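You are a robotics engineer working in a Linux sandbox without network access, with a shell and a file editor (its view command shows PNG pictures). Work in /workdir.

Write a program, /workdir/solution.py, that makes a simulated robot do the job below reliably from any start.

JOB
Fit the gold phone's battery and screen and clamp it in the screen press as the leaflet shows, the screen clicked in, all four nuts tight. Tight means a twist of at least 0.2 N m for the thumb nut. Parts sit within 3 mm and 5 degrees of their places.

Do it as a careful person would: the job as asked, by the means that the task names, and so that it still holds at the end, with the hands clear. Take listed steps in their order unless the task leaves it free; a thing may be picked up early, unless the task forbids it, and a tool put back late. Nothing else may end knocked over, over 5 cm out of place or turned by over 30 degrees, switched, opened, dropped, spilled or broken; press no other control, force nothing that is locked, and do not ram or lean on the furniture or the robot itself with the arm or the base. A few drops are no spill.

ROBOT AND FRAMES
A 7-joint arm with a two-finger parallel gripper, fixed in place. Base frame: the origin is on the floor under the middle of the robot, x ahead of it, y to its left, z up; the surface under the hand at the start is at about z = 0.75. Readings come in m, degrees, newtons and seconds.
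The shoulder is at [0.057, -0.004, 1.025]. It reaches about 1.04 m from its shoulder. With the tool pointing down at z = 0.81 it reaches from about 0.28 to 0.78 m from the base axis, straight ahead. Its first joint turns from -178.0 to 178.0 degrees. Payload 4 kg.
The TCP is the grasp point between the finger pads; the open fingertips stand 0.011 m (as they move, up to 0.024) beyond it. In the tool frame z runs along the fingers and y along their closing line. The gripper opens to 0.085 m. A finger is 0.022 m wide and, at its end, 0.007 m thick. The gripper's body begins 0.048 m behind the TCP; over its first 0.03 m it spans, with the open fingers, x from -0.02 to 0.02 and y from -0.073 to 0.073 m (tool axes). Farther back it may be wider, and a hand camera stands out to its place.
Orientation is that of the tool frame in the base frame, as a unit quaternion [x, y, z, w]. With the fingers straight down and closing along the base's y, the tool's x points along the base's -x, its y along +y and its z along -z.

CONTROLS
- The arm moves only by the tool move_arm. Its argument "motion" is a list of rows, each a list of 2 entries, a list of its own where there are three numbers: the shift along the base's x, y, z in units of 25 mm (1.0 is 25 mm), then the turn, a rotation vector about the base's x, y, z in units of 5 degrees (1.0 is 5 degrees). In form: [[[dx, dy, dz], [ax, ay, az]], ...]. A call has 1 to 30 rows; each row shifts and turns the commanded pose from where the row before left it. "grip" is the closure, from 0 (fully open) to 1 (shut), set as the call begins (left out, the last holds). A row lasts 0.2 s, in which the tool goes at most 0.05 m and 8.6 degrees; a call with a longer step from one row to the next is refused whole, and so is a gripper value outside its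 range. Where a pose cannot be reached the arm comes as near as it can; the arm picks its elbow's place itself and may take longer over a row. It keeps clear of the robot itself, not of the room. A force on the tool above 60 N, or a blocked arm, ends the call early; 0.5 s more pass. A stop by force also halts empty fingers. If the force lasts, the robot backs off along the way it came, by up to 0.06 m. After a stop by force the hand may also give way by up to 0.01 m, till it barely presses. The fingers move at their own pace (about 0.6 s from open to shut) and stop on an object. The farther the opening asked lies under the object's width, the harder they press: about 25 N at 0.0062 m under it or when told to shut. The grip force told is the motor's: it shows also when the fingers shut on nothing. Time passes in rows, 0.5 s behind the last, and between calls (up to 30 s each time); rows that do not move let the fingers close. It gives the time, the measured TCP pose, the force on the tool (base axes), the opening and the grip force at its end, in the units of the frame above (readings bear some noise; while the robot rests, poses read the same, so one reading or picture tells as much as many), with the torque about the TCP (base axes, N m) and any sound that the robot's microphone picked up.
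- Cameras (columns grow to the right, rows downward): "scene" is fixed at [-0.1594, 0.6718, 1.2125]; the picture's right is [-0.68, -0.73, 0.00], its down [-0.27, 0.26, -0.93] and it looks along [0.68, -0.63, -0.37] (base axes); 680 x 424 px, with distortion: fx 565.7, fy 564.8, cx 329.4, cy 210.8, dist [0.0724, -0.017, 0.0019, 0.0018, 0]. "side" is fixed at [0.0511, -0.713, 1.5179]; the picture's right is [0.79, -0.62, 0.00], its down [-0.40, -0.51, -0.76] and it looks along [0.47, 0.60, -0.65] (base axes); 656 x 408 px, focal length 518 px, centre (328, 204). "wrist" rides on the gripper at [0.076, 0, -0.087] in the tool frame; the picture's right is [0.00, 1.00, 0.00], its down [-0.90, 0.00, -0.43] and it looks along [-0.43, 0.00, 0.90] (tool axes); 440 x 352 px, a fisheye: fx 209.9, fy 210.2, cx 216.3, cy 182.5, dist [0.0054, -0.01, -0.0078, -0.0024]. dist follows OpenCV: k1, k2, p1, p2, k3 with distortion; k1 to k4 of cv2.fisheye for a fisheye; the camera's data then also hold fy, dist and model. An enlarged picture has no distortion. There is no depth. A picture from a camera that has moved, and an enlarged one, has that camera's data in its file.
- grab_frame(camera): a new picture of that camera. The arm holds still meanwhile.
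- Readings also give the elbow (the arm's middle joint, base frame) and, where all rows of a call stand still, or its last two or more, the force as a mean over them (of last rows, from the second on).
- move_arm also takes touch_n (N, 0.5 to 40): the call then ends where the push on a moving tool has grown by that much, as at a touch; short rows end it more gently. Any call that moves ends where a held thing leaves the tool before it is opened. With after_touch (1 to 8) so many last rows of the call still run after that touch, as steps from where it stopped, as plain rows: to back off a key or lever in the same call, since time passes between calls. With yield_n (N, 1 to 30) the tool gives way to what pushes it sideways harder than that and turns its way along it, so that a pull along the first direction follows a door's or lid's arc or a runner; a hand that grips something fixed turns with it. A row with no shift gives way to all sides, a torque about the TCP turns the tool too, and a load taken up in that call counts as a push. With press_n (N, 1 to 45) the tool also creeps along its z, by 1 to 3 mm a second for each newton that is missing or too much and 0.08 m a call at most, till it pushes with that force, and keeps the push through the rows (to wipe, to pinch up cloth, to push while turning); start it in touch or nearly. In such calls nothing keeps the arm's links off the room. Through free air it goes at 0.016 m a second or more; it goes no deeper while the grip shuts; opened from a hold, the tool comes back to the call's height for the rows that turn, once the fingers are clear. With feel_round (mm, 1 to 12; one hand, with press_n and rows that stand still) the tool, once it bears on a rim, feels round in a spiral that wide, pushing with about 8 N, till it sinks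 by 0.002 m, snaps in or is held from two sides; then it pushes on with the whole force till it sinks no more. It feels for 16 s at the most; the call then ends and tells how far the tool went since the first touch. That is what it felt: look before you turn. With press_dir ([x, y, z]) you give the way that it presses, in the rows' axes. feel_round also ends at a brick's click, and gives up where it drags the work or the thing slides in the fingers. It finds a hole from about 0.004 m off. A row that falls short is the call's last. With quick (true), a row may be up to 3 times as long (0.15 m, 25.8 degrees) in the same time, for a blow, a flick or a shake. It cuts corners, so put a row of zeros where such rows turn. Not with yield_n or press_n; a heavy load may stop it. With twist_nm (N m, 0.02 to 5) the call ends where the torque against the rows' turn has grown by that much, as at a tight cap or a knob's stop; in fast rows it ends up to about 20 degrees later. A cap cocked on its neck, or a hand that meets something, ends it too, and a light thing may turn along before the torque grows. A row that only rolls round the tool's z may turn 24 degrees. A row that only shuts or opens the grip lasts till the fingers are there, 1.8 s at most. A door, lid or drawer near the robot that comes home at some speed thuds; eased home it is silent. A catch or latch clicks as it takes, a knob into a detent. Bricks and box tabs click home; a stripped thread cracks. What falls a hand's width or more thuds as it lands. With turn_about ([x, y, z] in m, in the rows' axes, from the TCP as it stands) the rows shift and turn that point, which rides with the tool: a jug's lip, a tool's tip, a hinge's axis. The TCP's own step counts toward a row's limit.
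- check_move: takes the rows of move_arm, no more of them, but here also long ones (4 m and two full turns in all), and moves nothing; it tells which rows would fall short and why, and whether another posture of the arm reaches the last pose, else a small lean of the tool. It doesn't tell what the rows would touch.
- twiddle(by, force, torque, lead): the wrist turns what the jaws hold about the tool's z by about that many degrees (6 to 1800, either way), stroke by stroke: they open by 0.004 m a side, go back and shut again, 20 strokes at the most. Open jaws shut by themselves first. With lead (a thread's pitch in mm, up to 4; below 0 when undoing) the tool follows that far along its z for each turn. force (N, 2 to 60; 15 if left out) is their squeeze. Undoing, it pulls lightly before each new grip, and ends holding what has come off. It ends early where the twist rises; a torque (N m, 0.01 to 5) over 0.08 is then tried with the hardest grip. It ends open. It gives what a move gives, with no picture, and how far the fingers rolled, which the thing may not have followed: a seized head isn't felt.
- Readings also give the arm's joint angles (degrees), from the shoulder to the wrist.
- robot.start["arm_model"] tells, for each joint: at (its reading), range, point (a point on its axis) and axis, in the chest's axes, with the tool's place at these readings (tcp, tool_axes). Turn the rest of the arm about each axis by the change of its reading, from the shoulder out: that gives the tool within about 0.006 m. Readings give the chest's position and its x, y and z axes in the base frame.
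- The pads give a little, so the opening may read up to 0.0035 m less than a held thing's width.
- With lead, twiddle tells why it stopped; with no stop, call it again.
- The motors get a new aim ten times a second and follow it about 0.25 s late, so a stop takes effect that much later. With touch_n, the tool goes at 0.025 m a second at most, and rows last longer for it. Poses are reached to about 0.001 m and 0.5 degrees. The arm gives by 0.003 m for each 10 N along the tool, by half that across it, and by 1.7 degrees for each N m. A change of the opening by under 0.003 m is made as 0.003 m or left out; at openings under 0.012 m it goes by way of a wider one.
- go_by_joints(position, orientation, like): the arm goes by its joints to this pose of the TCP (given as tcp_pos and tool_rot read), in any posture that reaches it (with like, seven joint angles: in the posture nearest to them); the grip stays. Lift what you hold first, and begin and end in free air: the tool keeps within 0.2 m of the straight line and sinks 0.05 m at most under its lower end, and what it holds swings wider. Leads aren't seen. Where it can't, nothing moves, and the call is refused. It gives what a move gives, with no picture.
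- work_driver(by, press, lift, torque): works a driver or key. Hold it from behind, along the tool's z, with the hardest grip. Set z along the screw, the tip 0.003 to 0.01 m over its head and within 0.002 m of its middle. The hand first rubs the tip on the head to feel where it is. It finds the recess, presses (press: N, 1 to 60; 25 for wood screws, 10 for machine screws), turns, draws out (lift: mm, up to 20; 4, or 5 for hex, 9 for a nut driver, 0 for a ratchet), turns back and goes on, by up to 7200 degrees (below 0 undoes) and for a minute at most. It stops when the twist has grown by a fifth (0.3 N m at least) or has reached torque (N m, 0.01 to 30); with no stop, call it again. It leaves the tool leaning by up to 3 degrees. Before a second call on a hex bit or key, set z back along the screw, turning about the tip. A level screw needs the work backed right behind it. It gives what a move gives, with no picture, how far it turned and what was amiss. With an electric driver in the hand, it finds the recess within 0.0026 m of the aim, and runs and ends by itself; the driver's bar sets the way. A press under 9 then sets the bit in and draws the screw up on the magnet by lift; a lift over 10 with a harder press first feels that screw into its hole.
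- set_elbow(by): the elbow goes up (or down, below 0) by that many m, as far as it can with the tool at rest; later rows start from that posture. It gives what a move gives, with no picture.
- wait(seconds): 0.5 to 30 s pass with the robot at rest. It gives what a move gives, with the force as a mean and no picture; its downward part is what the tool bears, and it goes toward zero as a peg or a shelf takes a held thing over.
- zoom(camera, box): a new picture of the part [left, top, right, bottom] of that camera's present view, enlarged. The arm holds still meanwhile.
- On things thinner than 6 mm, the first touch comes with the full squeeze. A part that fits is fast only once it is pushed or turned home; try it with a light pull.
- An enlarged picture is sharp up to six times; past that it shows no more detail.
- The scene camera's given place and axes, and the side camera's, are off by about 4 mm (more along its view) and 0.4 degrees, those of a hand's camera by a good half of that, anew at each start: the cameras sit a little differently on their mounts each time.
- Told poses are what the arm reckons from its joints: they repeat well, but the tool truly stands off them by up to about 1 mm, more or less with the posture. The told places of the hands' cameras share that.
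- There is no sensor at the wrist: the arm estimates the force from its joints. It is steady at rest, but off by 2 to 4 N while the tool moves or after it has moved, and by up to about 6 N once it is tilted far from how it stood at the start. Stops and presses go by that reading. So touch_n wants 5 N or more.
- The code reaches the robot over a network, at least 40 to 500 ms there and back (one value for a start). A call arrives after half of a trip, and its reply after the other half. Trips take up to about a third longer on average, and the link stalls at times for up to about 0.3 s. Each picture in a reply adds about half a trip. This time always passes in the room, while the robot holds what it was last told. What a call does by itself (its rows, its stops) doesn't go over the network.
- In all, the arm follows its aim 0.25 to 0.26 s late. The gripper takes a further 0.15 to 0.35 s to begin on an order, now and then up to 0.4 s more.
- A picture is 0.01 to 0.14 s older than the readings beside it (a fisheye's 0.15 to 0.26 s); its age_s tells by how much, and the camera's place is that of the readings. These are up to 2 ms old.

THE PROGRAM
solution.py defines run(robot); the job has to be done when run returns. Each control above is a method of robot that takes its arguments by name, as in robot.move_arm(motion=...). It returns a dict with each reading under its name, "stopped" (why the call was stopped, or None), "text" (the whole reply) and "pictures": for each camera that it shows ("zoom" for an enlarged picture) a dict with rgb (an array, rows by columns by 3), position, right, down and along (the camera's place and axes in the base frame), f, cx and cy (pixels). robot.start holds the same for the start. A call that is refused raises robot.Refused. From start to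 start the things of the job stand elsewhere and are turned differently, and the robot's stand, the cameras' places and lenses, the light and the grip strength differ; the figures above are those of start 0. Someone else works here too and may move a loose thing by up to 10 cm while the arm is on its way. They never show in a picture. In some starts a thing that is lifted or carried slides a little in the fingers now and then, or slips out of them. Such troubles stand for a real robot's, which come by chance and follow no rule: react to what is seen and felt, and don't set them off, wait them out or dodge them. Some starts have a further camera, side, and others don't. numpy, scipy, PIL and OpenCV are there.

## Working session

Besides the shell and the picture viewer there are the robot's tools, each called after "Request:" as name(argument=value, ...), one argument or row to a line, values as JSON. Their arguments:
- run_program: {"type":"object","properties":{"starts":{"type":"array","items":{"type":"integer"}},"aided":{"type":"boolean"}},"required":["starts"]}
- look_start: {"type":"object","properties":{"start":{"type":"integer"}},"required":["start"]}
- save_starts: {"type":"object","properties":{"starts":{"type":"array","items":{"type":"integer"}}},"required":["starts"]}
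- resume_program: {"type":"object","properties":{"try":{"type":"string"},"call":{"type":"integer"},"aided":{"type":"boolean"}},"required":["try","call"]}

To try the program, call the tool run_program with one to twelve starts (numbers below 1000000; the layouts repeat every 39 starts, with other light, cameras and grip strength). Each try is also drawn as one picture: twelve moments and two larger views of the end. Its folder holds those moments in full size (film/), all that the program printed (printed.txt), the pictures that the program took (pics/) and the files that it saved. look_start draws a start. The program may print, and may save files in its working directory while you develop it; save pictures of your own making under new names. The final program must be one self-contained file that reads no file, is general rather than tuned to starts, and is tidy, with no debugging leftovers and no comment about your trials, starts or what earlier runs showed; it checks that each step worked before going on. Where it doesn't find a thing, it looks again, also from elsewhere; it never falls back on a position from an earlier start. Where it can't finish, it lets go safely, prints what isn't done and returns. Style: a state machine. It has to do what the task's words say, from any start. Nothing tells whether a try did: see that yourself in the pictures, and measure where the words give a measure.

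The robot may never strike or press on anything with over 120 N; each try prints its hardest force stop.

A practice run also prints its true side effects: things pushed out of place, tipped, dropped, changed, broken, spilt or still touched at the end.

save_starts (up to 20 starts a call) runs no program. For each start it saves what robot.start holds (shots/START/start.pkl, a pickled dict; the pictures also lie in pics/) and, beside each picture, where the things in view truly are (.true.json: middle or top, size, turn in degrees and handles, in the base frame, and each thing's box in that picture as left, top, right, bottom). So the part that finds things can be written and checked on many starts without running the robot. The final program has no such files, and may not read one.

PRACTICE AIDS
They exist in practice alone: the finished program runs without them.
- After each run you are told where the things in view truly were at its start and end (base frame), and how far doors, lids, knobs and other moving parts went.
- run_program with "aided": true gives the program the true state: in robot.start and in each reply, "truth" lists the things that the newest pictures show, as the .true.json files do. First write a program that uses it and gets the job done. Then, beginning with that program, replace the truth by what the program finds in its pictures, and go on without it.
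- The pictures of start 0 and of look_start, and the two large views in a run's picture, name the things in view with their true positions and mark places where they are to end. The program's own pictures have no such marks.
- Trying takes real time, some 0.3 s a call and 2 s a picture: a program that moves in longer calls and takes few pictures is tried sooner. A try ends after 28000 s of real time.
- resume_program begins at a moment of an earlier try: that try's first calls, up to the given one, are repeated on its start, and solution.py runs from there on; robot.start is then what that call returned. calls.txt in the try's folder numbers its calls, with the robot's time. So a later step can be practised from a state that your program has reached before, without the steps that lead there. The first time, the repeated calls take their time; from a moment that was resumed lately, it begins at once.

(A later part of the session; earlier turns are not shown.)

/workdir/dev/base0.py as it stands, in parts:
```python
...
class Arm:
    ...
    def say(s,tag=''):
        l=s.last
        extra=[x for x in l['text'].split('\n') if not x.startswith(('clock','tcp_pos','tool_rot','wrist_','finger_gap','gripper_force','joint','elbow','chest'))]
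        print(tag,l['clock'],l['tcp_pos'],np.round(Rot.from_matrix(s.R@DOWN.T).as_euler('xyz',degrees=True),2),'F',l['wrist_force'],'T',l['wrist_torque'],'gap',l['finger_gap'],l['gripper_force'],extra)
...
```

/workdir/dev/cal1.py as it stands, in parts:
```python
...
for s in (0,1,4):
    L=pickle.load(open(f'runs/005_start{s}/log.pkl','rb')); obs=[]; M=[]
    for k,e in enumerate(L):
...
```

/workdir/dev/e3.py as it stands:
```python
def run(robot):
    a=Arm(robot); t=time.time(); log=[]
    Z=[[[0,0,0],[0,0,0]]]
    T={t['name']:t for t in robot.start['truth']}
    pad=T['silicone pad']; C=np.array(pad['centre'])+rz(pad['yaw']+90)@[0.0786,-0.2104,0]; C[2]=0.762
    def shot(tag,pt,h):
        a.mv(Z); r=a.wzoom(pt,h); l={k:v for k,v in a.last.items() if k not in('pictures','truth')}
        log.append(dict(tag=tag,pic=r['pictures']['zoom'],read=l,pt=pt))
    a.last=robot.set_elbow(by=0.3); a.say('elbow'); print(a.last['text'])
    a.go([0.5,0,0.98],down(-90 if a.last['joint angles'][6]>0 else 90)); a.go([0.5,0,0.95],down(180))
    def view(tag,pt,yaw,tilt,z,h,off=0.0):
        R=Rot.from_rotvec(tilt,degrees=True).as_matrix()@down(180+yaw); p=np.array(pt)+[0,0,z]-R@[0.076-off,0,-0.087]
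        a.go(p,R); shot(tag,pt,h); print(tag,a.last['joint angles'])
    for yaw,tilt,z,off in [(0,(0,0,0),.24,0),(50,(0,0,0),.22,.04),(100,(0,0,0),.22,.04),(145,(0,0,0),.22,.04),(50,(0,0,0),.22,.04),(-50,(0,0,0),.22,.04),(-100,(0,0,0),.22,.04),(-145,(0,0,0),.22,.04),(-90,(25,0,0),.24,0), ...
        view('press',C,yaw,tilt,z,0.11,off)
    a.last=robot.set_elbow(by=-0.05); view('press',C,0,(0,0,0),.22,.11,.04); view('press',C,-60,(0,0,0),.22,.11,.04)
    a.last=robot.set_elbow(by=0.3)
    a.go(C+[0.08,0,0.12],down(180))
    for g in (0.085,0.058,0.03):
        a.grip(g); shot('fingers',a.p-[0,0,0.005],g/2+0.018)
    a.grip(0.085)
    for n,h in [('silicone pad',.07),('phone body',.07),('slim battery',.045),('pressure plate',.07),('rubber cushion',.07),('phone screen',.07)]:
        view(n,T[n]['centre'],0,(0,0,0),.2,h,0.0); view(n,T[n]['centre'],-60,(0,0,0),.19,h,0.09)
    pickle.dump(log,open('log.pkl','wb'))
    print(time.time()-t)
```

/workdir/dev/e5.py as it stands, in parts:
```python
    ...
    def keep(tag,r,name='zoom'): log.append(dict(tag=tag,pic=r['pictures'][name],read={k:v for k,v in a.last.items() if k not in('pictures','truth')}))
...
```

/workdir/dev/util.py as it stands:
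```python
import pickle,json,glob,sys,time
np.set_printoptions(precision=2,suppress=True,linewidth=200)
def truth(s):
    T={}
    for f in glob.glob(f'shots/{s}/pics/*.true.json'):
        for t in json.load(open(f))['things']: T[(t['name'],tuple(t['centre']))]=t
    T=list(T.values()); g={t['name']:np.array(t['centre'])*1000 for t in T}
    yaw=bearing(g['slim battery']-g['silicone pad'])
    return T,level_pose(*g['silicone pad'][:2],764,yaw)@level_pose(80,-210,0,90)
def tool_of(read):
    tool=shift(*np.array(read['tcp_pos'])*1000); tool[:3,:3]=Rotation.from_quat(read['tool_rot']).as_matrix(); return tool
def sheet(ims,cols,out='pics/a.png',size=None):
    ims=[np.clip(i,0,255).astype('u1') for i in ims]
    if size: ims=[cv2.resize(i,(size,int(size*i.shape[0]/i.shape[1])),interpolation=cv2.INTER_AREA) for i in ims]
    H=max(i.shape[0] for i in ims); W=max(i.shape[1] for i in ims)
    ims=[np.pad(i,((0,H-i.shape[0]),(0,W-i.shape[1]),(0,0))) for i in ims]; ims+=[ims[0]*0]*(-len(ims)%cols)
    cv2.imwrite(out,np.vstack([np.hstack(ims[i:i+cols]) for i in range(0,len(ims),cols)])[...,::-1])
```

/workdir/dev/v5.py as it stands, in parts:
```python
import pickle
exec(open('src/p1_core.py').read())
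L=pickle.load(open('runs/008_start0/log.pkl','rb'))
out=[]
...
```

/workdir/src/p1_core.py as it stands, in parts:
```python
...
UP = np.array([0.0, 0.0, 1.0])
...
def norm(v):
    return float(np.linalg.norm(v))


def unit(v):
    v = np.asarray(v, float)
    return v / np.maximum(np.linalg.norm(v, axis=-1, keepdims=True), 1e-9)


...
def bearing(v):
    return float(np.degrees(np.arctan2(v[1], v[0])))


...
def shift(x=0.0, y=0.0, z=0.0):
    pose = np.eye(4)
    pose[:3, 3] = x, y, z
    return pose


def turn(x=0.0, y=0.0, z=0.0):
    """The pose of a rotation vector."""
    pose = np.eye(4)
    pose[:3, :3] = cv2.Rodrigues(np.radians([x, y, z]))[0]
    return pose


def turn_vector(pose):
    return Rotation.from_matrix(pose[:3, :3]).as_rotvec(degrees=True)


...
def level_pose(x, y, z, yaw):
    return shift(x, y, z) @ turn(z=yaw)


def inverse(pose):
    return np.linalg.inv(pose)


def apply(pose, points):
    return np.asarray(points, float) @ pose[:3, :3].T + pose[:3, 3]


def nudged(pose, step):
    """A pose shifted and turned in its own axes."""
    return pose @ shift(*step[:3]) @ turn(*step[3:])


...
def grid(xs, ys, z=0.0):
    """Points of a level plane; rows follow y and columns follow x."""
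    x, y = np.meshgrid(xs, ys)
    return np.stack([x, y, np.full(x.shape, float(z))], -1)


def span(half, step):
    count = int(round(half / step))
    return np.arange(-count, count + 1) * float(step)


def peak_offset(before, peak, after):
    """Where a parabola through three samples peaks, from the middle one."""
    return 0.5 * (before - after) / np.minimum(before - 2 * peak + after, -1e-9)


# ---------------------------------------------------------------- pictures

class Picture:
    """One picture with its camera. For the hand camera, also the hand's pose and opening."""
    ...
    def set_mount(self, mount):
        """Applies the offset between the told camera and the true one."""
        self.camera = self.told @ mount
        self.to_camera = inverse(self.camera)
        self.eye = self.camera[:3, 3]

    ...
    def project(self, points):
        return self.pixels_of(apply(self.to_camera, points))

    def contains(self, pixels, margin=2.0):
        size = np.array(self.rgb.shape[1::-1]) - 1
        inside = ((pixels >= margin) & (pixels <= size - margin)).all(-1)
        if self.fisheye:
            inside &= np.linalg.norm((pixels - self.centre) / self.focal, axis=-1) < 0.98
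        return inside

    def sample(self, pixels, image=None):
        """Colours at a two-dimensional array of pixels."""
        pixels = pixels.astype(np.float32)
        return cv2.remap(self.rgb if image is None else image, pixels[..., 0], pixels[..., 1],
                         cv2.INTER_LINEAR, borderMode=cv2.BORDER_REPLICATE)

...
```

```bash
cd /workdir; cat > src/p2_shapes.py <<'E'


# ---------------------------------------------------------------- colours

# Hue, saturation and brightness, each as (none, full, full, none); the bench top is grey 128.
ANY = (-2e3, -1e3, 1e3, 2e3)
COLOURS = {
    "red": ((-25, -15, 12, 19), (0.28, 0.42, 2, 3), (25, 45, 1e3, 2e3)),
    "orange": ((13, 20, 31, 36), (0.42, 0.58, 2, 3), (40, 70, 1e3, 2e3)),
    "brass": ((27, 33, 61, 78), (0.22, 0.36, 2, 3), (40, 70, 1e3, 2e3)),
    "yellow": ((32, 38, 58, 72), (0.3, 0.5, 2, 3), (80, 120, 1e3, 2e3)),
    "tan": ((20, 29, 55, 70), (0.12, 0.22, 0.55, 0.68), (50, 80, 1e3, 2e3)),
    "green": ((100, 125, 168, 182), (0.2, 0.35, 2, 3), (15, 30, 1e3, 2e3)),
    "blue": ((185, 198, 222, 232), (0.3, 0.45, 2, 3), (45, 75, 1e3, 2e3)),
    "grey": (ANY, (-2, -1, 0.15, 0.28), (65, 100, 1e3, 2e3)),
    "slate": (ANY, (-2, -1, 0.17, 0.32), (25, 50, 135, 185)),
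    "white": (ANY, (-2, -1, 0.17, 0.32), (110, 160, 1e3, 2e3)),
    "black": (ANY, (-2, -1, 0.32, 0.55), (-2, -1, 72, 108)),
    "any": (ANY, ANY, ANY),
}


def likeness(rgb, colour):
    """How much each pixel of an image looks like a named colour, from 0 to 1."""
    hsv = cv2.cvtColor(np.ascontiguousarray(rgb, np.float32), cv2.COLOR_RGB2HSV)
    hsv[..., 0] = (hsv[..., 0] + 60) % 360 - 60
    return np.prod([np.interp(hsv[..., i], band, (0, 1, 1, 0))
                    for i, band in enumerate(COLOURS[colour])], 0).astype(np.float32)


# ---------------------------------------------------------------- shapes

def rectangle(x0, x1, y0, y1, radius=0.0):
    """A counter-clockwise outline with rounded corners."""
    corners = [(x1 - radius, y1 - radius), (x0 + radius, y1 - radius),
               (x0 + radius, y0 + radius), (x1 - radius, y0 + radius)]
    steps = (0, 30, 60, 90) if radius else (0,)
    return np.array([(x + radius * np.cos(a), y + radius * np.sin(a))
                     for k, (x, y) in enumerate(corners) for a in np.radians(np.add(steps, 90 * k))])


def slab(length, width, radius=0.0):
    return rectangle(-length / 2, length / 2, -width / 2, width / 2, radius)


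def circle(radius, x=0.0, y=0.0, count=24):
    a = np.linspace(0, 2 * np.pi, count, endpoint=False)
    return np.c_[np.cos(a), np.sin(a)] * radius / np.cos(np.pi / count) + (x, y)


def ring(outline, z):
    return np.c_[outline, np.full(len(outline), float(z))]


def prism(outline, bottom, top):
    """A convex solid as planes (normal, offset) that are negative inside."""
    normals = unit(np.roll(outline, -1, 0) - outline) @ [[0, -1], [1, 0]]
    sides = np.c_[normals, np.zeros(len(outline)), -(normals * outline).sum(1)]
    return np.vstack([sides, [0, 0, 1, -top], [0, 0, -1, bottom]])


def hidden(points, eye, solids, margin):
    """Which points cannot be seen from the eye past solids that are grown by a margin."""
    result = np.zeros(len(points), bool)
    for planes in solids:
        here = points @ planes[:, :3].T + planes[:, 3] - margin
        slope = planes[:, :3] @ eye + planes[:, 3] - margin - here
        crossing = -here / np.where(np.abs(slope) < 1e-9, 1e-9, slope)
        result |= np.where(slope < 0, crossing, 0).max(1) < np.where(slope >= 0, crossing, 1).min(1)
    return result


class Shape:
    """Edges, solids and coloured patches of a thing. Its origin is the middle of its foot."""

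    def __init__(self, rings, colour, solids=None, spacing=2.0):
        self.colour, self.spacing = colour, spacing
        self.corners = np.vstack(rings)
        self.size = np.ptp(self.corners, axis=0)
        self.height = self.corners[:, 2].max()
        self.middle = np.array([0, 0, self.height - self.size[2] / 2])
        self.radius = np.linalg.norm(self.corners - self.middle, axis=1).max()
        widest = max(rings, key=lambda r: np.ptp(r[:, 0]))[:, :2]
        self.solids = solids or [prism(widest, rings[0][0, 2], self.height)]
        self.edges = np.zeros((0, 4, 3))  # point, direction and the normals of the two faces
        self.marked = np.zeros(0, bool)
        self.patches = []
        self._loft(rings)
        self.surface = self._surface_points()

    def _add_edge(self, a, b, face, other_face, marked=False):
        count = max(1, int(norm(b - a) / self.spacing))
        rows = [(a + (b - a) * (k + 0.5) / count, unit(b - a), face, other_face) for k in range(count)]
        self.edges = np.concatenate([self.edges, rows])
        self.marked = np.r_[self.marked, [marked] * count]

    def _loft(self, rings):
        count = len(rings[0])
        bands = [unit(np.cross(np.roll(low, -1, 0) - low, high - low)) for low, high in zip(rings, rings[1:])]
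        faces = [np.tile(-UP, (count, 1)), *bands, np.tile(UP, (count, 1))]
        for level, points in enumerate(rings):
            below, above = faces[level], faces[level + 1]
            for k in range(count):
                if below[k] @ above[k] < 0.9:
                    self._add_edge(points[k], points[(k + 1) % count], below[k], above[k])
                if level < len(bands) and above[k - 1] @ above[k] < 0.999:
                    self._add_edge(points[k], rings[level + 1][k], above[k - 1], above[k])

    def _surface_points(self):
        axes = [np.linspace(low, high, int((high - low) / 4) + 2)
                for low, high in zip(self.corners.min(0), self.corners.max(0))]
        points = np.array(list(itertools.product(*axes)))
        depth = np.min([(points @ s[:, :3].T + s[:, 3]).max(1) for s in self.solids], 0)
        return np.vstack([points[(depth < 0.01) & (depth > -1.5)], self.corners, self.edges[::2, 0]])

    def mark(self, outline, z=None):
        """Adds an outline that shows on the upper side."""
        points = ring(outline, self.height if z is None else z)
        for a, b in zip(points, np.roll(points, -1, 0)):
            self._add_edge(a, b, UP, UP, marked=True)
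        return self

    def patch(self, colour, outline, hole=None, wanted=True):
        """Adds an area that, seen from above, has a colour (or has not)."""
        self.patches.append((colour, outline, hole, wanted))
        return self


def plain_slab(length, width, height, radius, colour):
    outline = slab(length, width, radius)
    return Shape([ring(outline, 0), ring(outline, height)], colour)


def one_colour_slab(length, width, height, radius, colour):
    return (plain_slab(length, width, height, radius, colour)
            .patch(colour, slab(length - 4, width - 4))
            .patch(colour, slab(length + 26, width + 26), slab(length + 8, width + 8), wanted=False))


def stop_shape():
    def outline(inner):
        return np.array([(-14, -14), (14, -14), (14, inner), (inner, inner), (inner, 14), (-14, 14)], float)

    arms = [np.vstack([prism(rectangle(-14, x, -14, y), 0, 24), [*unit(bevel), -20.5 / 2 ** 0.5]])
            for x, y, bevel in ((14, -2, (0, 1, 1)), (-2, 14, (1, 0, 1)))]
    rings = [ring(outline(-2), 0), ring(outline(-2), 22.5), ring(outline(-3.5), 24)]
    return (Shape(rings, "red", arms, 1.5)
            .patch("red", circle(9)).patch("red", circle(36), circle(28), wanted=False))


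def nut_shape():
    collar, head = circle(7.5, count=36), circle(12.6, count=36)
    rings = [ring(collar, 0), ring(collar, 6), ring(head, 6), ring(head, 16)]
    return (Shape(rings, "brass", [prism(collar, 0, 6), prism(head, 6, 16)], 1.0).mark(circle(4.1))
            .patch("brass", circle(11), circle(5)).patch("brass", circle(26), circle(19), wanted=False))


def body_shape():
    bay, speaker, shield = rectangle(-41, 25, -9, 23), rectangle(-55, -46, -21, 21), rectangle(37, 51, 0, 18)
    return (plain_slab(122, 58, 7.2, 6.5, "any").mark(rectangle(35.5, 52.5, -2.0, 20.0), 4.5)
            .patch("tan", bay).patch("black", speaker).patch("grey", shield))


def battery_shape():
    return (plain_slab(68, 34, 3.6, 1.5, "any").mark(rectangle(26.2, 33.2, -16, 16))
            .patch("slate", rectangle(-32, 23, -15, 15), rectangle(-28, 20, -5, 3))
            .patch("yellow", rectangle(28, 32, -14, 14))
            .patch("yellow", rectangle(16, 44, -24, 24), rectangle(24, 36, -18, 18), wanted=False))


def screen_shape():
    glass = rectangle(-51.7, 46, -24.3, 24.3)
    return (plain_slab(119, 55, 2, 5, "white").mark(glass).patch("black", glass * 0.93)
            .patch("white", rectangle(48, 58, -24, 24)).patch("white", rectangle(-58, -53, -24, 24)))


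STOP, NUT, BODY, BATTERY, SCREEN = stop_shape(), nut_shape(), body_shape(), battery_shape(), screen_shape()
PAD = one_colour_slab(122, 58, 5, 6.5, "blue")
CUSHION = one_colour_slab(122, 58, 6, 6.5, "orange")
PLATE = one_colour_slab(122, 58, 9, 6.5, "grey")
BAR = one_colour_slab(118, 18, 12, 3, "black").mark(circle(3.3, -48, 0, 16)).mark(circle(3.3, 48, 0, 16))

# The press's frame: origin in the middle of its top, x toward its label, y toward the bench's front.
SIGNS = np.array([(1, -1), (-1, -1), (1, 1), (-1, 1)])
PRESS_HEIGHT, PEG_HEIGHT, STUD_HEIGHT = 14.0, 8.0, 48.0
SCREWS = ring(SIGNS * (88.0, 50.0), 1.6)
PEGS = SIGNS * (67.5, 35.5)
STUDS = SIGNS * (28.0, 48.0)
LABEL = rectangle(82, 94, -18, 18, 2)
PRESS = (Shape([ring(slab(196, 120, 6), -PRESS_HEIGHT), ring(slab(196, 120, 6), 0)], "grey").mark(LABEL)
         .patch("yellow", rectangle(84, 92, -16, 16))
         .patch("yellow", rectangle(72, 104, -28, 28), rectangle(80, 96, -20, 20), wanted=False)
         .patch("grey", rectangle(-110, 78, -70, 70))
         .patch("green", rectangle(-200, 200, -110, 170), rectangle(-135, 135, -111, 171)))
BENCH = (-450.0, 430.0, -300.0, 238.0)
LEAFLET = np.array([[0, 0.894, 0.447, 129.7], [0, -1, 0, -330], [1, 0, 0, -216], [-1, 0, 0, -216],
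                    [0, 0, 1, -262], [0, 0, -1, -PRESS_HEIGHT]])


def fixed_points():
    """Points on what stands fixed on the bench: the press, the leaflet and the tray beside the bench."""
    posts = [ring(circle(3, x, y, 6), z) for places, top in ((STUDS, STUD_HEIGHT), (PEGS, PEG_HEIGHT))
             for x, y in places for z in np.arange(top, 0, -4)]
    leaflet = [(x, -136 - rise / 2, rise - PRESS_HEIGHT) for x in span(216, 12) for rise in range(0, 281, 10)]
    props = [(x, y, rise - PRESS_HEIGHT) for x in (-216, 216) for rise in range(0, 200, 12)
             for y in np.arange(-136 - rise / 2, -330, -12)]
    tray = grid(np.arange(438, 600, 10), np.arange(-100, 200, 10), 22).reshape(-1, 3)
    return np.vstack([PRESS.surface[PRESS.surface[:, 2] > -12], *posts, leaflet, props, tray])


# ---------------------------------------------------------------- the hand's shape

OPEN = 85.0
CAMERA_IN_TOOL = shift(75.7, 0, -87.3) @ turn(y=-25.5) @ turn(z=90)


def tip_length(gap):
    """How far the fingertips stand beyond the TCP at an opening."""
    return float(np.interp(gap, (0, 17, 34, 47, 60, 73, 85), (24.3, 24.3, 23.2, 21.5, 19.0, 15.5, 11.2)))


def hand_boxes(gap):
    """Boxes (x0, x1, y0, y1, z0, z1) round the hand, in the tool's axes. The first two are the pads."""
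    half, tip = gap / 2, tip_length(gap)
    finger = [(-11, 11, half, half + 7, tip - 38, tip),
              (-7.5, 7.5, half + 7, half + 14, tip - 42, tip - 6.5),
              (-14, 14, half, half + 33, tip - 62, tip - 42),
              (-20, 20, half / 2, min(half + 55, 75), -96, tip - 58)]
    both = [(x0, x1, *sorted((side * y0, side * y1)), z0, z1)
            for x0, x1, y0, y1, z0, z1 in finger for side in (-1, 1)]
    return np.array(both + [(-18, 18, -42, 42, -100, -48), (-61, 40, -42, 42, -150, -90),
                            (58, 98, -15, 15, -124, -84), (-46, 86, -50, 50, -330, -143)], float)


def hand_solids(tool, gap):
    """The parts of the hand that its camera sees."""
    return [prism(rectangle(*box[:4]), *box[4:]) @ inverse(tool) for box in hand_boxes(gap)[:9]]
E
cat > src/p3_vision.py <<'E'


# ---------------------------------------------------------------- finding things

MAP_STEP = 2.0


class Map:
    """A picture laid flat on a level plane of a frame, with a mask of what was in view."""

    def __init__(self, picture, frame, bounds, blockers=(), step=MAP_STEP):
        self.frame, self.step = frame, step
        self.local = grid(np.arange(bounds[0], bounds[1], step), np.arange(bounds[2], bounds[3], step))
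        points = apply(frame, self.local)
        pixels = picture.project(points)
        self.rgb = picture.sample(pixels)
        self.seen = picture.contains(pixels) & (unit(picture.eye - points)[..., 2] > 0.45)
        solids = [*blockers, *hand_solids(picture.tool, picture.gap)]
        self.seen[self.seen] = ~hidden(points[self.seen], picture.eye, solids, 2.0)

    def _patch_kernel(self, outline, hole, yaw):
        half = int(np.linalg.norm(outline, axis=1).max() / self.step) + 1
        fine = np.zeros((4 * (2 * half + 1),) * 2, np.float32)
        for polygon, value in ((outline, 1.0), (hole, 0.0)):
            if polygon is not None:
                corners = (polygon @ turn(z=yaw)[:2, :2].T / self.step + half + 0.5) * 4 - 0.5
                cv2.fillPoly(fine, [np.round(corners).astype(np.int32)], value)
        kernel = cv2.resize(fine, None, fx=0.25, fy=0.25, interpolation=cv2.INTER_AREA)
        return kernel / kernel.sum()

    def spot(self, shape, yaws, least, most=8):
        """The best matches of a shape's coloured patches, as (score, pose of its top)."""
        seen = self.seen.astype(np.float32)
        layers = {colour: np.dstack([likeness(self.rgb, colour) * seen, seen]) for colour, *_ in shape.patches}
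        best, best_yaw = np.zeros_like(seen), np.zeros_like(seen)
        for yaw in yaws:
            score = seen.copy()
            for colour, outline, hole, wanted in shape.patches:
                sums = cv2.filter2D(layers[colour], -1, self._patch_kernel(outline, hole, yaw),
                                    borderType=cv2.BORDER_CONSTANT)
                share = sums[..., 0] / np.maximum(sums[..., 1], 0.8 if wanted else 0.05)
                score *= share if wanted else (1 - share) ** 2
            best_yaw[score > best] = yaw
            best = np.maximum(best, score)
        best = cv2.GaussianBlur(best, (0, 0), 1.0)
        found = []
        while len(found) < most and best.max() >= least:
            index = np.unravel_index(best.argmax(), best.shape)
            pose = level_pose(*self.local[index], best_yaw[index])
            found.append((float(best[index]), self.frame @ pose))
            near = np.abs(apply(inverse(pose), self.local))[..., :2] < shape.size[:2] * 0.6 + 6
            best[near.all(-1)] = 0
        return found


# ---------------------------------------------------------------- measuring things

PROFILE = np.arange(-20.0, 21.0)


class Fit:
    """A measured pose, the share of the shape's edges that agree with it, and the share that was in view."""

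    def __init__(self, pose, support, in_view):
        self.pose, self.support, self.in_view = pose, support, in_view


def visible_edges(shape, pose, picture, blockers):
    """Indices of the edge points in view, and the share of them that nothing else hides."""
    points, _, face, other_face = shape.edges.transpose(1, 0, 2)
    eye = apply(inverse(pose), picture.eye)
    sight = unit(eye - points)
    front, other_front = (face * sight).sum(1) > 0, (other_face * sight).sum(1) > 0
    sharp = shape.marked | (((face * other_face).sum(1) < 0.8) & (shape.size[2] > 10))
    index = np.flatnonzero((front != other_front) | (front & sharp))
    index = index[shape.marked[index] | ~hidden(points[index], eye, shape.solids, -0.3)]
    world = apply(pose, points[index])
    clear = picture.contains(picture.project(world), 5) & ~hidden(world, picture.eye, blockers, 0.7)
    return index[clear], clear.mean()


def match_edges(shape, pose, picture, index, reach):
    """Searches across each edge point for the picture's edge.

    Gives, in the shape's axes, the points, the directions of search, how far off the edges
    were found, how clear they were, and which of them are mere creases."""
    points, along, face, other_face = shape.edges[index].transpose(1, 0, 2)
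    rays = apply(inverse(pose), picture.eye) - points
    across = unit(np.cross(rays, along))
    across *= np.where((across * (face + other_face)).sum(1) < 0, -1, 1)[:, None]
    outline = (face * rays).sum(1) * (other_face * rays).sum(1) <= 0
    marked = shape.marked[index]
    step = max(reach / 14, 0.5 * norm(rays.mean(0)) / picture.focal[0])
    colours = picture.colours(apply(pose, points[:, None] + across[:, None] * (PROFILE * step)[:, None]))
    slope = ndimage.gaussian_filter1d(colours, 1.5, axis=1, order=1, mode="nearest")
    change = np.linalg.norm(slope, axis=-1)
    contrast = change / (ndimage.uniform_filter1d(colours.mean(-1), 9, axis=1) + 30)
    own = likeness(colours, shape.colour)
    inside, outside = np.roll(own, 4, 1), np.roll(own, -4, 1)
    beyond = np.where(outline[:, None], 1 - (0.25 if COLOURS[shape.colour][0] is ANY else 0.7) * outside, outside)
    gate = np.where(marked[:, None], 1.0, (0.1 + 0.9 * inside) * beyond)
    peaks = (change >= np.roll(change, 1, 1)) & (change > np.roll(change, -1, 1)) & (np.abs(PROFILE) <= 15)
    clarity = peaks * gate * contrast ** 2 / (contrast ** 2 + 0.025 ** 2)
    best = (clarity * contrast ** 0.25 * np.exp(-0.5 * (PROFILE * step / reach) ** 2)).argmax(1).clip(1, 39)
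    rows = np.arange(len(best))
    fine = peak_offset(*(change[rows, best + k] for k in (-1, 0, 1))).clip(-1, 1)
    return points, across, (PROFILE[best] + fine) * step, clarity[rows, best], ~outline & ~marked


def fit_edges(shape, pose, pictures, spread, reaches=(4, 2.5, 1.5, 0.8, 0.6), blockers=(), anchor=None):
    """Moves a pose till the shape's edges lie on those of the pictures.

    The spread tells how far it may plausibly shift and turn from the anchor, in the shape's axes."""
    anchor = pose if anchor is None else anchor
    prior = (0.5 / np.asarray(spread, float)) ** 2
    screens = [[*blockers, *hand_solids(p.tool, p.gap)] for p in pictures]
    for reach in reaches:
        views = [visible_edges(shape, pose, p, solids) for p, solids in zip(pictures, screens)]
        matches = [match_edges(shape, pose, p, index, reach) for p, (index, _) in zip(pictures, views)
                   if len(index) > 10]
        if not matches:
            return Fit(pose, 0.0, 0.0)
        points, across, offset, clarity, crease = (np.concatenate(column) for column in zip(*matches))
        lever = np.c_[across, np.radians(np.cross(points, across))]
        away = inverse(anchor) @ pose
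        away = np.r_[away[:3, 3], turn_vector(away)]
        step = np.zeros(6)
        for scale in (1.0, 0.6, 0.35, 0.25):
            weight = clarity * np.where(crease, 0.3, 1) / (1 + ((offset - lever @ step) / (scale * reach)) ** 2) ** 2
            step = np.linalg.solve(lever.T @ (lever * weight[:, None]) + np.diag(prior),
                                   lever.T @ (weight * offset) - prior * away)
        pose = nudged(pose, step)
    agrees = np.minimum(clarity * 2.5, 1) * np.exp(-((offset - lever @ step) / (0.5 * reaches[-1] + 0.35)) ** 2)
    return Fit(pose, float(agrees[~crease].mean()), float(np.mean([share for _, share in views])))


def best_fit(shape, guesses, pictures, spread, blockers=(), anchor=None):
    """Tries each guess roughly, then refines the most promising ones."""
    rough = [fit_edges(shape, guess, pictures, spread, (7, 5, 3, 1.5), blockers, anchor) for guess in guesses]
    rough.sort(key=lambda fit: -fit.support * min(1.0, 2 * fit.in_view))
    fine = [fit_edges(shape, fit.pose, pictures, spread, (2.5, 1.5, 0.8, 0.6), blockers, anchor)
            for fit in rough[:3]]
    return max(fine, key=lambda fit: fit.support * min(1.0, 2 * fit.in_view))


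def find_screw(picture, press, screw, reach):
    """The pixel of the dark cross of one of the press's screws, or None."""
    step = 0.25
    offsets = span(reach + 4, step)
    points = apply(press, grid(offsets + screw[0], offsets + screw[1], screw[2]))
    middle = apply(press, [screw])
    if (not picture.contains(picture.project(middle), 8).all()
            or hidden(middle, picture.eye, hand_solids(picture.tool, picture.gap), 4.0).any()):
        return None
    grey = cv2.GaussianBlur(picture.colours(points).mean(-1), (0, 0), 1.2)
    dark = cv2.morphologyEx(grey, cv2.MORPH_BLACKHAT, cv2.getStructuringElement(cv2.MORPH_ELLIPSE, (15, 15)))
    dark = cv2.GaussianBlur(dark, (0, 0), 5.5)
    yy, xx, xy = (ndimage.gaussian_filter(dark, 1.0, order=order) for order in ((2, 0), (0, 2), (1, 1)))
    roundness = -(xx + yy) / 2 - np.hypot((xx - yy) / 2, xy)
    allowed = (np.hypot(*np.meshgrid(offsets, offsets)) < reach) & (dark == ndimage.maximum_filter(dark, 5))
    row, column = np.unravel_index((roundness * allowed).argmax(), dark.shape)
    if not allowed[row, column] or dark[row, column] < 1.5:
        return None
    x = offsets[column] + step * peak_offset(*dark[row, column - 1:column + 2])
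    y = offsets[row] + step * peak_offset(*dark[row - 1:row + 2, column])
    return picture.project(apply(press, screw + (x, y, 0)))


def calibrate(pictures, press):
    """Finds the press's pose and the hand camera's true mount from the screws in several views.

    Gives both, and how many sightings of screws agree with them."""
    def unpack(values):
        return nudged(np.eye(4), values[:6]), nudged(press, [*values[6:9], 0, 0, values[9]])

    def misses(values):
        mount, pose = unpack(values)
        for picture in pictures:
            picture.set_mount(mount)
        return np.array([(pixel - picture.project(apply(pose, screw))) * 180 / picture.focal[0]
                         for picture, screw, pixel in sightings]).reshape(-1, 2)

    spread = np.array([3, 3, 4, 0.3, 0.3, 0.3, 20, 20, 0.4, 10])
    values = np.zeros(10)
    for reach, scales in ((9, (2.0, 0.5)), (4, (0.5, 0.25)), (2, (0.2,))):
        sightings = [(p, screw, find_screw(p, unpack(values)[1], screw, reach)) for p in pictures for screw in SCREWS]
        sightings = [s for s in sightings if s[2] is not None]
        for scale in scales:
            for _ in range(3):
                weight = 1 / np.sqrt(1 + (np.linalg.norm(misses(values), axis=1, keepdims=True) / scale) ** 2)
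                values = least_squares(lambda v: np.r_[(misses(v) * weight).ravel(), 0.12 * v / spread], values).x
        agreeing = int((np.linalg.norm(misses(values), axis=1) < 0.5).sum())
    return *unpack(values), agreeing
E
cat >> dev/util.py <<'E'
def overlay(shape,fit,p,text='',blockers=()):
    im=np.clip(255*(np.clip(p.rgb,0,255)/255)**.8,0,255).astype('u1').copy()
    idx,_=visible_edges(shape,fit.pose,p,[*blockers,*hand_solids(p.tool,p.gap)])
    for u in p.project(apply(fit.pose,shape.edges[idx,0])): cv2.circle(im,(int(round(u[0])),int(round(u[1]))),1,(0,255,255),-1)
    cv2.putText(im,f'{text} {fit.support:.2f} {fit.in_view:.2f}',(4,18),0,.6,(255,255,0),2); return im
E
cat > dev/t1.py <<'E'
for f in ('src/p1_core.py','src/p2_shapes.py','src/p3_vision.py','dev/util.py'): exec(open(f).read())
SH={'silicone pad':PAD,'phone body':BODY,'slim battery':BATTERY,'pressure plate':PLATE,'rubber cushion':CUSHION,'phone screen':SCREEN,'stop':STOP,'nut':NUT,'bar':BAR}
def load(e,mount=np.eye(4),gain=1):
    p=Picture(e['pic'],mount); p.tool=p.told@inverse(CAMERA_IN_TOOL); p.gap=e['read']['finger_gap']*1000; p.rgb=p.rgb*np.float32(gain); return p
ims=[]; keep={}
for s in (0,1,4):
    L=pickle.load(open(f'runs/005_start{s}/log.pkl','rb')); T,P=truth(s)
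    if s==0: L+=pickle.load(open(f'runs/008_start0/log.pkl','rb'))
    ps=[load(e) for e in L if e['tag']=='press']
    gain=128/np.median(Picture(pickle.load(open(f'shots/{s}/start.pkl','rb'))['pictures']['wrist']).colours(apply(P,grid(span(60,3),span(60,3)+150,-14))).reshape(-1,3),0)
    for sub in ([0,2,6,10,15],[1,2,5,6,8,9],range(len(ps))):
        for p in ps: p.set_mount(np.eye(4))
        t=time.time(); mount,press,n=calibrate([ps[i] for i in sub],nudged(P,[2,-2,0,0,0,1.5]))
        print(s,n,mount[:3,3],turn_vector(mount),press[:3,3],bearing(press[:3,0]),round(time.time()-t,1))
    for n,sh in SH.items():
        es=[e for e in L if e['tag']==n]
        if not es: continue
        pp=[load(e,mount,gain) for e in es]; c=np.array(es[0]['pt'])*1000-sh.middle
        yaws={'stop':range(0,360,45),'bar':[-40]}.get(n,[93]); t=time.time()
        f=best_fit(sh,[level_pose(*c+[2,-2,1],y) for y in yaws],pp,(10,10,5,5,5,10))
        print('  ',n,f.pose[:3,3],np.round(Rotation.from_matrix(f.pose[:3,:3]).as_euler('xyz',degrees=True),2),round(f.support,2),round(time.time()-t,2),'single z',[round(fit_edges(sh,f.pose,[p],(10,10,10,.01,.01,10)).pose[2,3],1) for p in pp])
        keep[s,n]=(f.pose,pp)
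        if s==0 or n=='phone body': ims.append(overlay(sh,f,pp[-1],n))
    keep[s,'press']=(press,[load(e,mount,gain) for e in L if e['tag'] in('press','peg')])
sheet(ims[:10],5,size=380)
E
python3 dev/t1.py | sed 's/np.float64//g'
```

```text
0 20 [-0.75 -2.56 -0.3 ] [-0.07 -0.04 -0.24] [583.93 -25.28 763.9 ] 90.16180905279715 0.6
0 20 [-0.61 -1.7  -0.11] [ 0.14 -0.1  -0.11] [583.93 -25.28 763.97] 90.04622596317368 0.5
0 68 [-0.56 -2.06 -0.23] [ 0.07 -0.11 -0.13] [583.91 -25.3  763.93] 90.04550537719703 1.1
   silicone pad [506.83 185.02 760.39] [ 0.8   0.06 90.05] 0.85 0.05 single z [(760.2), (757.9)]
   phone body [594.74 186.04 758.36] [-0.81  1.21 90.69] 0.7 0.05 single z [(757.0), (756.8)]
   slim battery [676.79 185.19 760.55] [ 0.13 -0.35 90.05] 0.94 0.04 single z [(760.5), (757.4)]
   pressure plate [ 610.7  -230.19  760.23] [ 1.02 -0.28 90.  ] 0.79 0.04 single z [(760.1), (756.3)]
   rubber cushion [ 522.63 -230.3   760.23] [-0.5  -0.08 90.  ] 0.91 0.04 single z [(760.4), (758.7)]
   phone screen [ 436.64 -230.53  761.56] [-0.04 -0.15 90.02] 0.95 0.06 single z [(761.7), (761.3)]Traceback (most recent call last):
  File "/workdir/dev/t1.py", line 18, in <module>
    pp=[load(e,mount,gain) for e in es]; c=np.array(es[0]['pt'])*1000-sh.middle
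                                                    ~~~~~^^^^^^
KeyError: 'pt'
```

View /workdir/pics/a.png

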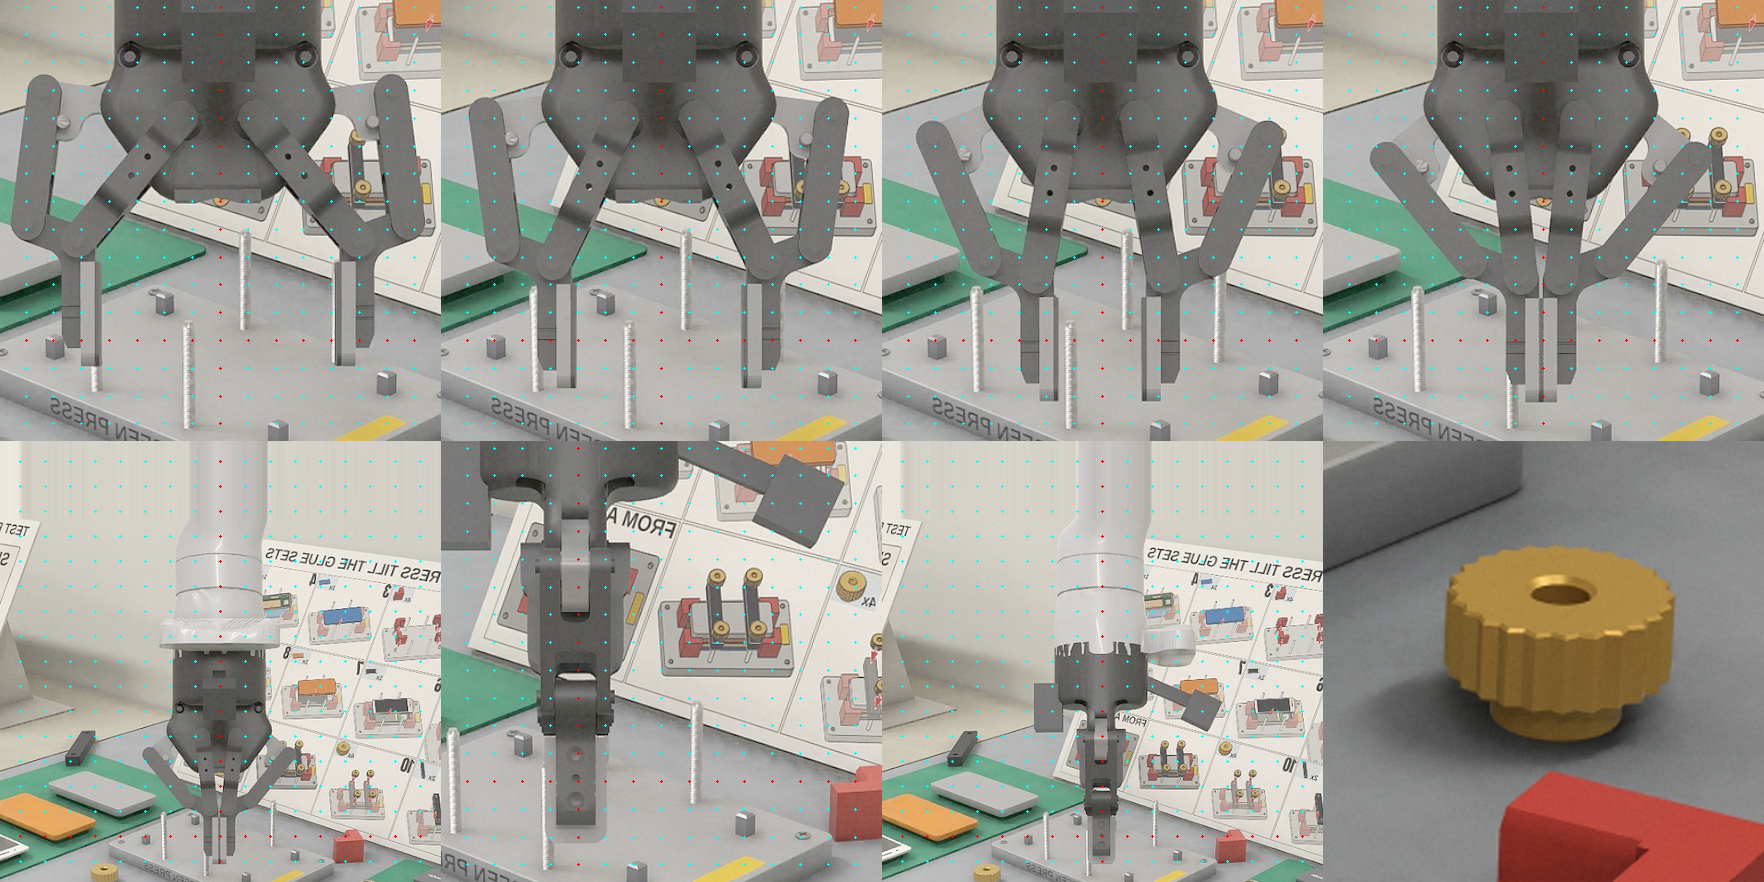

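```bash
cd /workdir; python3 - <<'E'
import re
s=open('src/p2_shapes.py').read()
s=s.replace('''solids=None, spacing=2.0):
        self.colour, self.spacing = colour, spacing''','''solids=None, spacing=2.0, fillet=0.0):
        self.colour, self.spacing, self.fillet = colour, spacing, fillet''')
s=s.replace('''        self.marked = np.zeros(0, bool)
''','''        self.marks = np.zeros(0)  # 1 round a light mark, -1 round a dark one, 0 on the body's own edges
''')
s=s.replace("other_face, marked=False):","other_face, mark=0):").replace("self.marked = np.r_[self.marked, [marked] * count]","self.marks = np.r_[self.marks, [mark] * count]")
s=s.replace('''    def mark(self, outline, z=None):
        """Adds an outline that shows on the upper side."""''','''    def mark(self, tone, outline, z=None):
        """Adds the outline of a light or dark area on the upper side."""''').replace("self._add_edge(a, b, UP, UP, marked=True)","self._add_edge(a, b, UP, unit(np.cross(b - a, UP)), tone)")
s=s.replace("def rectangle(","LIGHT, DARK = 1, -1\n\n\ndef rectangle(")
s=s.replace('''def plain_slab(length, width, height, radius, colour):''','''def plain_slab(length, width, height, radius, fillet, colour):''').replace("ring(outline, height)], colour)","ring(outline, height)], colour, fillet=fillet)")
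s=s.replace("def one_colour_slab(length, width, height, radius, colour)","def one_colour_slab(length, width, height, radius, fillet, colour)").replace("(plain_slab(length, width, height, radius, colour)","(plain_slab(length, width, height, radius, fillet, colour)")
s=s.replace(".mark(circle(4.1))",".mark(DARK, circle(4.1))")
s=s.replace('''plain_slab(122, 58, 7.2, 6.5, "any").mark(rectangle(35.5, 52.5, -2.0, 20.0), 4.5)''','''plain_slab(122, 58, 7.2, 6.5, 0.5, "gold").mark(DARK, slab(119, 55, 5), 6.8)
            .mark(LIGHT, rectangle(35.5, 52.5, -2.0, 20.0, 1), 4.5)
            .mark(LIGHT, rectangle(-10, 20, -22.5, -14.5, 1), 4.5)''')
s=s.replace('''1.5, "any").mark(rect''','''1.5, 0.5, "any").mark(LIGHT, rect''').replace('''5, "white").mark(glass)''','''5, 0.3, "white").mark(DARK, glass)''')
s=s.replace('6.5, "blue"','6.5, 1, "blue"').replace('6.5, "orange"','6.5, 1, "orange"').replace('6.5, "grey"','6.5, 1, "grey"')
s=s.replace('''BAR = one_colour_slab(118, 18, 12, 3, "black").mark(circle(3.3, -48, 0, 16)).mark(circle(3.3, 48, 0, 16))''','''BAR = (one_colour_slab(118, 18, 12, 3, 0.5, "black")
       .mark(DARK, circle(3.3, -48, 0, 20)).mark(DARK, circle(3.3, 48, 0, 20)))''').replace(".mark(LABEL)","")
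s=s.replace('''    "tan": ((20, 29, 55, 70), (0.12, 0.22, 0.55, 0.68), (50, 80, 1e3, 2e3)),''','''    "gold": ((20, 29, 65, 95), (0.1, 0.2, 0.6, 0.72), (30, 60, 1e3, 2e3)),''').replace('"tan"','"gold"')
open('src/p2_shapes.py','w').write(s)
s=open('src/p3_vision.py').read()
s=s.replace('''    sharp = shape.marked | (((face * other_face).sum(1) < 0.8) & (shape.size[2] > 10))
    index = np.flatnonzero((front != other_front) | (front & sharp))
    index = index[shape.marked[index] | ~hidden(points[index], eye, shape.solids, -0.3)]''','''    sharp = ((face * other_face).sum(1) < 0.8) & (shape.size[2] > 10)
    index = np.flatnonzero(np.where(shape.marks != 0, front, (front != other_front) | (front & sharp)))
    index = index[(shape.marks[index] != 0) | ~hidden(points[index], eye, shape.solids, -0.3)]''')
s=s.replace('''    across *= np.where((across * (face + other_face)).sum(1) < 0, -1, 1)[:, None]
    outline = (face * rays).sum(1) * (other_face * rays).sum(1) <= 0
    marked = shape.marked[index]
''','''    tone = shape.marks[index]
    marked = tone != 0
    bulge = (across * (other_face + face * ~marked[:, None])).sum(1)
    across *= np.where(bulge < 0, -1, 1)[:, None]
    outline = ((face * rays).sum(1) * (other_face * rays).sum(1) <= 0) & ~marked
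    rounded = outline & ((face * other_face).sum(1) < 0.5)
    points = points - across * (shape.fillet * (np.abs(bulge) - 1) * rounded)[:, None]
''')
s=s.replace('''    inside, outside = np.roll(own, 4, 1), np.roll(own, -4, 1)''','''    inside, outside = np.maximum(np.roll(own, 2, 1), np.roll(own, 4, 1)), np.roll(own, -4, 1)''')
s=s.replace('''    gate = np.where(marked[:, None], 1.0, ''','''    gate = np.where(marked[:, None], slope.sum(-1) * tone[:, None] < 0, ''')
open('src/p3_vision.py','w').write(s)
s=open('dev/t1.py').read()
s=s.replace("np.array(es[0]['pt'])","np.array(es[0].get('pt') or {'stop':[0.475,0.016,0.762],'nut':[0.476,-0.074,0.758],'bar':[0.406,-0.353,0.759]}[n])").replace("for sub in ([0,2,6,10,15],[1,2,5,6,8,9],range","for sub in ([0,2,6,10,15],[2,6,8,9,11,13],range")
s+='''
# dimension residuals with the foot held at its true height
for n,sh in SH.items():
    A=[];b=[];W=[]
    groups=np.cumsum(np.r_[0,(np.linalg.norm(np.diff(sh.edges[:,0],axis=0),axis=1)>4)|(np.diff(sh.marks)!=0)])*(sh.marks!=0); gs=sorted(set(groups))
    for s in (0,1,4):
        if (s,n) not in keep: continue
        P,pp=keep[s,n]; P=level_pose(*P[:2,3],{'stop':750,'nut':750,'bar':753}.get(n,761),bearing(P[:3,0])); P=fit_edges(sh,P,pp,(5,5,.001,.001,.001,5)).pose
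        for p in pp:
            idx,_=visible_edges(sh,P,p,hand_solids(p.tool,p.gap)); pts,ac,off,cl,cr=match_edges(sh,P,p,idx,1.2)
            out=sh.edges[idx,2]+sh.edges[idx,3]; row=np.zeros((len(idx),6*len(gs)))
            for k,g in enumerate(gs):
                m=groups[idx]==g
                row[m,6*k:6*k+6]=np.c_[ac[:,0]*(out[:,0]<-.5),ac[:,0]*(out[:,0]>.5),ac[:,1]*(out[:,1]<-.5),ac[:,1]*(out[:,1]>.5),ac[:,2]*(pts[:,2]>1)*(g!=0),(1-abs((ac*out).sum(1)))*(g==0)*~cr*(abs(out[:,2])>.5)][m]
            A.append(row); b.append(off); W.append(cl)
    A=np.vstack(A); b=np.concatenate(b); W=np.concatenate(W); x=np.zeros(A.shape[1])
    for sc in (1,.5,.3,.2,.2): w=W/(1+((b-A@x)/sc)**2)**2; x=np.linalg.solve(A.T@(A*w[:,None])+1e-2*np.eye(len(x)),A.T@(w*b))
    print(n,'x0 x1 y0 y1 z fillet',*x.reshape(-1,6))
P,pp=keep[0,'press']
def tick(im,st,xs,ys):
    im=np.clip(im,0,255).astype('u1').copy()
    for u in range(-100,101,10):
        for v in range(-100,101,10): cv2.circle(im,(int(round((u-xs[0])/st)),int(round((v-ys[0])/st))),1,(255,0,0),-1)
    return im
for p in pp[-4:]+[pp[15]]:
    im=np.clip(p.rgb,0,255).astype('u1').copy()
    pts=np.vstack([ring(circle(3,x,y,10),z) for x,y in STUDS for z in (0,STUD_HEIGHT)]+[ring(slab(6,6)+c,z) for c in PEGS for z in (0,PEG_HEIGHT)]+[PRESS.corners,ring(LABEL,0)])
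    for u in p.project(apply(P,pts)): cv2.circle(im,(int(round(u[0])),int(round(u[1]))),1,(255,0,0),-1)
    ims.append(im)
sheet([ims[i] for i in (1,6,7)]+ims[-5:],4)
'''
open('dev/t1.py','w').write(s)
E
rm -f pics/a.png; python3 dev/t1.py | sed 's/np.float64//g'
```

```text
0 20 [-0.75 -2.56 -0.3 ] [-0.07 -0.04 -0.24] [583.93 -25.28 763.9 ] 90.16180905279715 0.6
0 20 [-0.44 -1.95 -0.18] [ 0.09 -0.13 -0.14] [583.89 -25.29 763.92] 90.03321806085896 0.6
0 68 [-0.56 -2.06 -0.23] [ 0.07 -0.11 -0.13] [583.91 -25.3  763.93] 90.04550537719703 1.3
   silicone pad [506.85 185.08 761.22] [ 0.79  0.26 90.07] 0.87 0.04 single z [(761.1), (759.2)]
   phone body [594.77 184.79 761.84] [ 1.46  0.13 90.07] 0.84 0.08 single z [(762.2), (762.1)]
   slim battery [676.79 185.17 760.86] [ 0.59  0.26 90.17] 0.92 0.04 single z [(760.8), (758.2)]
   pressure plate [ 610.71 -230.16  761.06] [ 1.06 -0.15 90.03] 0.79 0.04 single z [(761.0), (757.6)]
   rubber cushion [ 522.61 -230.38  761.06] [-0.79 -0.12 90.  ] 0.93 0.04 single z [(761.3), (760.1)]
   phone screen [ 436.66 -230.55  761.67] [-0.04 -0.2  90.01] 0.96 0.07 single z [(761.9), (761.6)]
   stop [476.23  16.02 750.08] [  0.01  -0.08 -89.51] 0.94 0.49 single z [(750.5), (750.5), (750.4), (750.4)]
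   nut [477.33 -74.12 749.67] [-3.28 -1.1  97.42] 0.79 0.12 single z [(747.3), (748.6), (749.8), (750.0)]
   bar [ 406.72 -353.46  753.44] [ -0.61  -0.03 -44.06] 0.93 0.1 single z [(753.6), (753.5), (753.6), (753.5)]
1 19 [ 1.54  1.68 -0.24] [ 0.16 -0.04  0.22] [533.36 -74.41 763.99] 89.83732832829821 0.3
1 19 [ 1.19  1.54 -0.69] [0.08 0.06 0.1 ] [533.37 -74.43 764.16] 89.99834356780238 0.3
1 67 [ 1.41  1.63 -0.4 ] [0.13 0.01 0.13] [533.36 -74.38 764.01] 89.94603602333721 1.0
   silicone pad [456.12 135.37 761.53] [-0.24  0.18 89.96] 0.96 0.04 single z [(761.6), (761.1)]
   phone body [544.38 135.55 762.17] [ 0.14  0.55 89.92] 0.9 0.08 single z [(762.6), (762.6)]
   slim battery [626.43 135.29 761.32] [ 0.1 -0.6 89.9] 0.85 0.04 single z [(761.2), (757.7)]
   pressure plate [ 560.28 -279.23  761.42] [-0.75  0.09 89.99] 0.8 0.05 single z [(761.6), (759.2)]
   rubber cushion [ 472.03 -279.27  761.93] [-1.06  0.05 89.95] 0.97 0.04 single z [(762.2), (761.6)]
   phone screen [ 386.34 -279.24  761.76] [ 0.29  0.04 89.95] 0.94 0.06 single z [(762.2), (761.8)]
4 20 [-0.17 -1.42 -5.47] [-0.23  0.02 -0.03] [583.11 -73.53 764.45] 90.05489522548817 0.3
4 20 [-0.2  -1.76 -5.11] [-0.28  0.01 -0.03] [583.16 -73.57 763.99] 90.07262375991331 0.3
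4 68 [-0.17 -1.68 -5.18] [-0.27  0.   -0.01] [583.12 -73.59 764.08] 90.04087867664892 1.0
   silicone pad [505.96 136.58 761.63] [-1.38  0.23 90.13] 0.96 0.04 single z [(761.7), (761.2)]
   phone body [593.87 136.48 762.3 ] [ 1.15  0.15 90.07] 0.88 0.08 single z [(762.4), (761.4)]
   slim battery [676.05 136.4  761.6 ] [ 0.35 -0.19 90.12] 0.93 0.04 single z [(761.2), (757.6)]
   pressure plate [ 606.54 -285.14  761.3 ] [-1.02 -0.08 88.96] 0.79 0.04 single z [(761.6), (758.4)]
   rubber cushion [ 518.67 -283.39  761.87] [-0.33  0.01 88.95] 0.88 0.04 single z [(762.0), (760.5)]
   phone screen [ 432.64 -281.78  761.68] [ 0.39 -0.13 88.93] 0.96 0.06 single z [(762.2), (761.7)]
silicone pad x0 x1 y0 y1 z fillet [ 0.05 -0.29  0.08 -0.16  0.   -0.85]
phone body x0 x1 y0 y1 z fillet [-0.08 -0.04 -0.03 -0.01  0.   -0.14] [-0.69 -0.21 -0.43  0.1   0.55  0.  ] [ 0.12  0.37 -0.06  0.02  0.37  0.  ] [-0.45 -0.4  -0.13 -0.07  0.57  0.  ]
slim battery x0 x1 y0 y1 z fillet [ 0.15 -0.82  0.06 -0.12  0.   -0.87] [-0.22 -0.08 -0.1  -0.01  0.72  0.  ]
pressure plate x0 x1 y0 y1 z fillet [-0.08  0.03 -0.06  0.05  0.    0.06]
rubber cushion x0 x1 y0 y1 z fillet [-0.18  0.07 -0.04  0.01  0.    0.02]
phone screen x0 x1 y0 y1 z fillet [-0.04  0.21 -0.04 -0.01  0.   -0.56] [-0.22 -0.07 -0.21  0.07  0.38  0.  ]
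stop x0 x1 y0 y1 z fillet [-0.05  0.03 -0.02  0.04  0.    0.08]
nut x0 x1 y0 y1 z fillet [ 0.04  0.08  0.03 -0.02  0.    1.05] [ 0.27 -0.19 -0.18 -0.22  0.79  0.  ]
bar x0 x1 y0 y1 z fillet [ 0.03  0.03 -0.02 -0.    0.   -0.73] [ 0.07  0.    0.01 -0.04  0.15  0.  ] [ 0.02 -0.05  0.02 -0.    0.23  0.  ]
```

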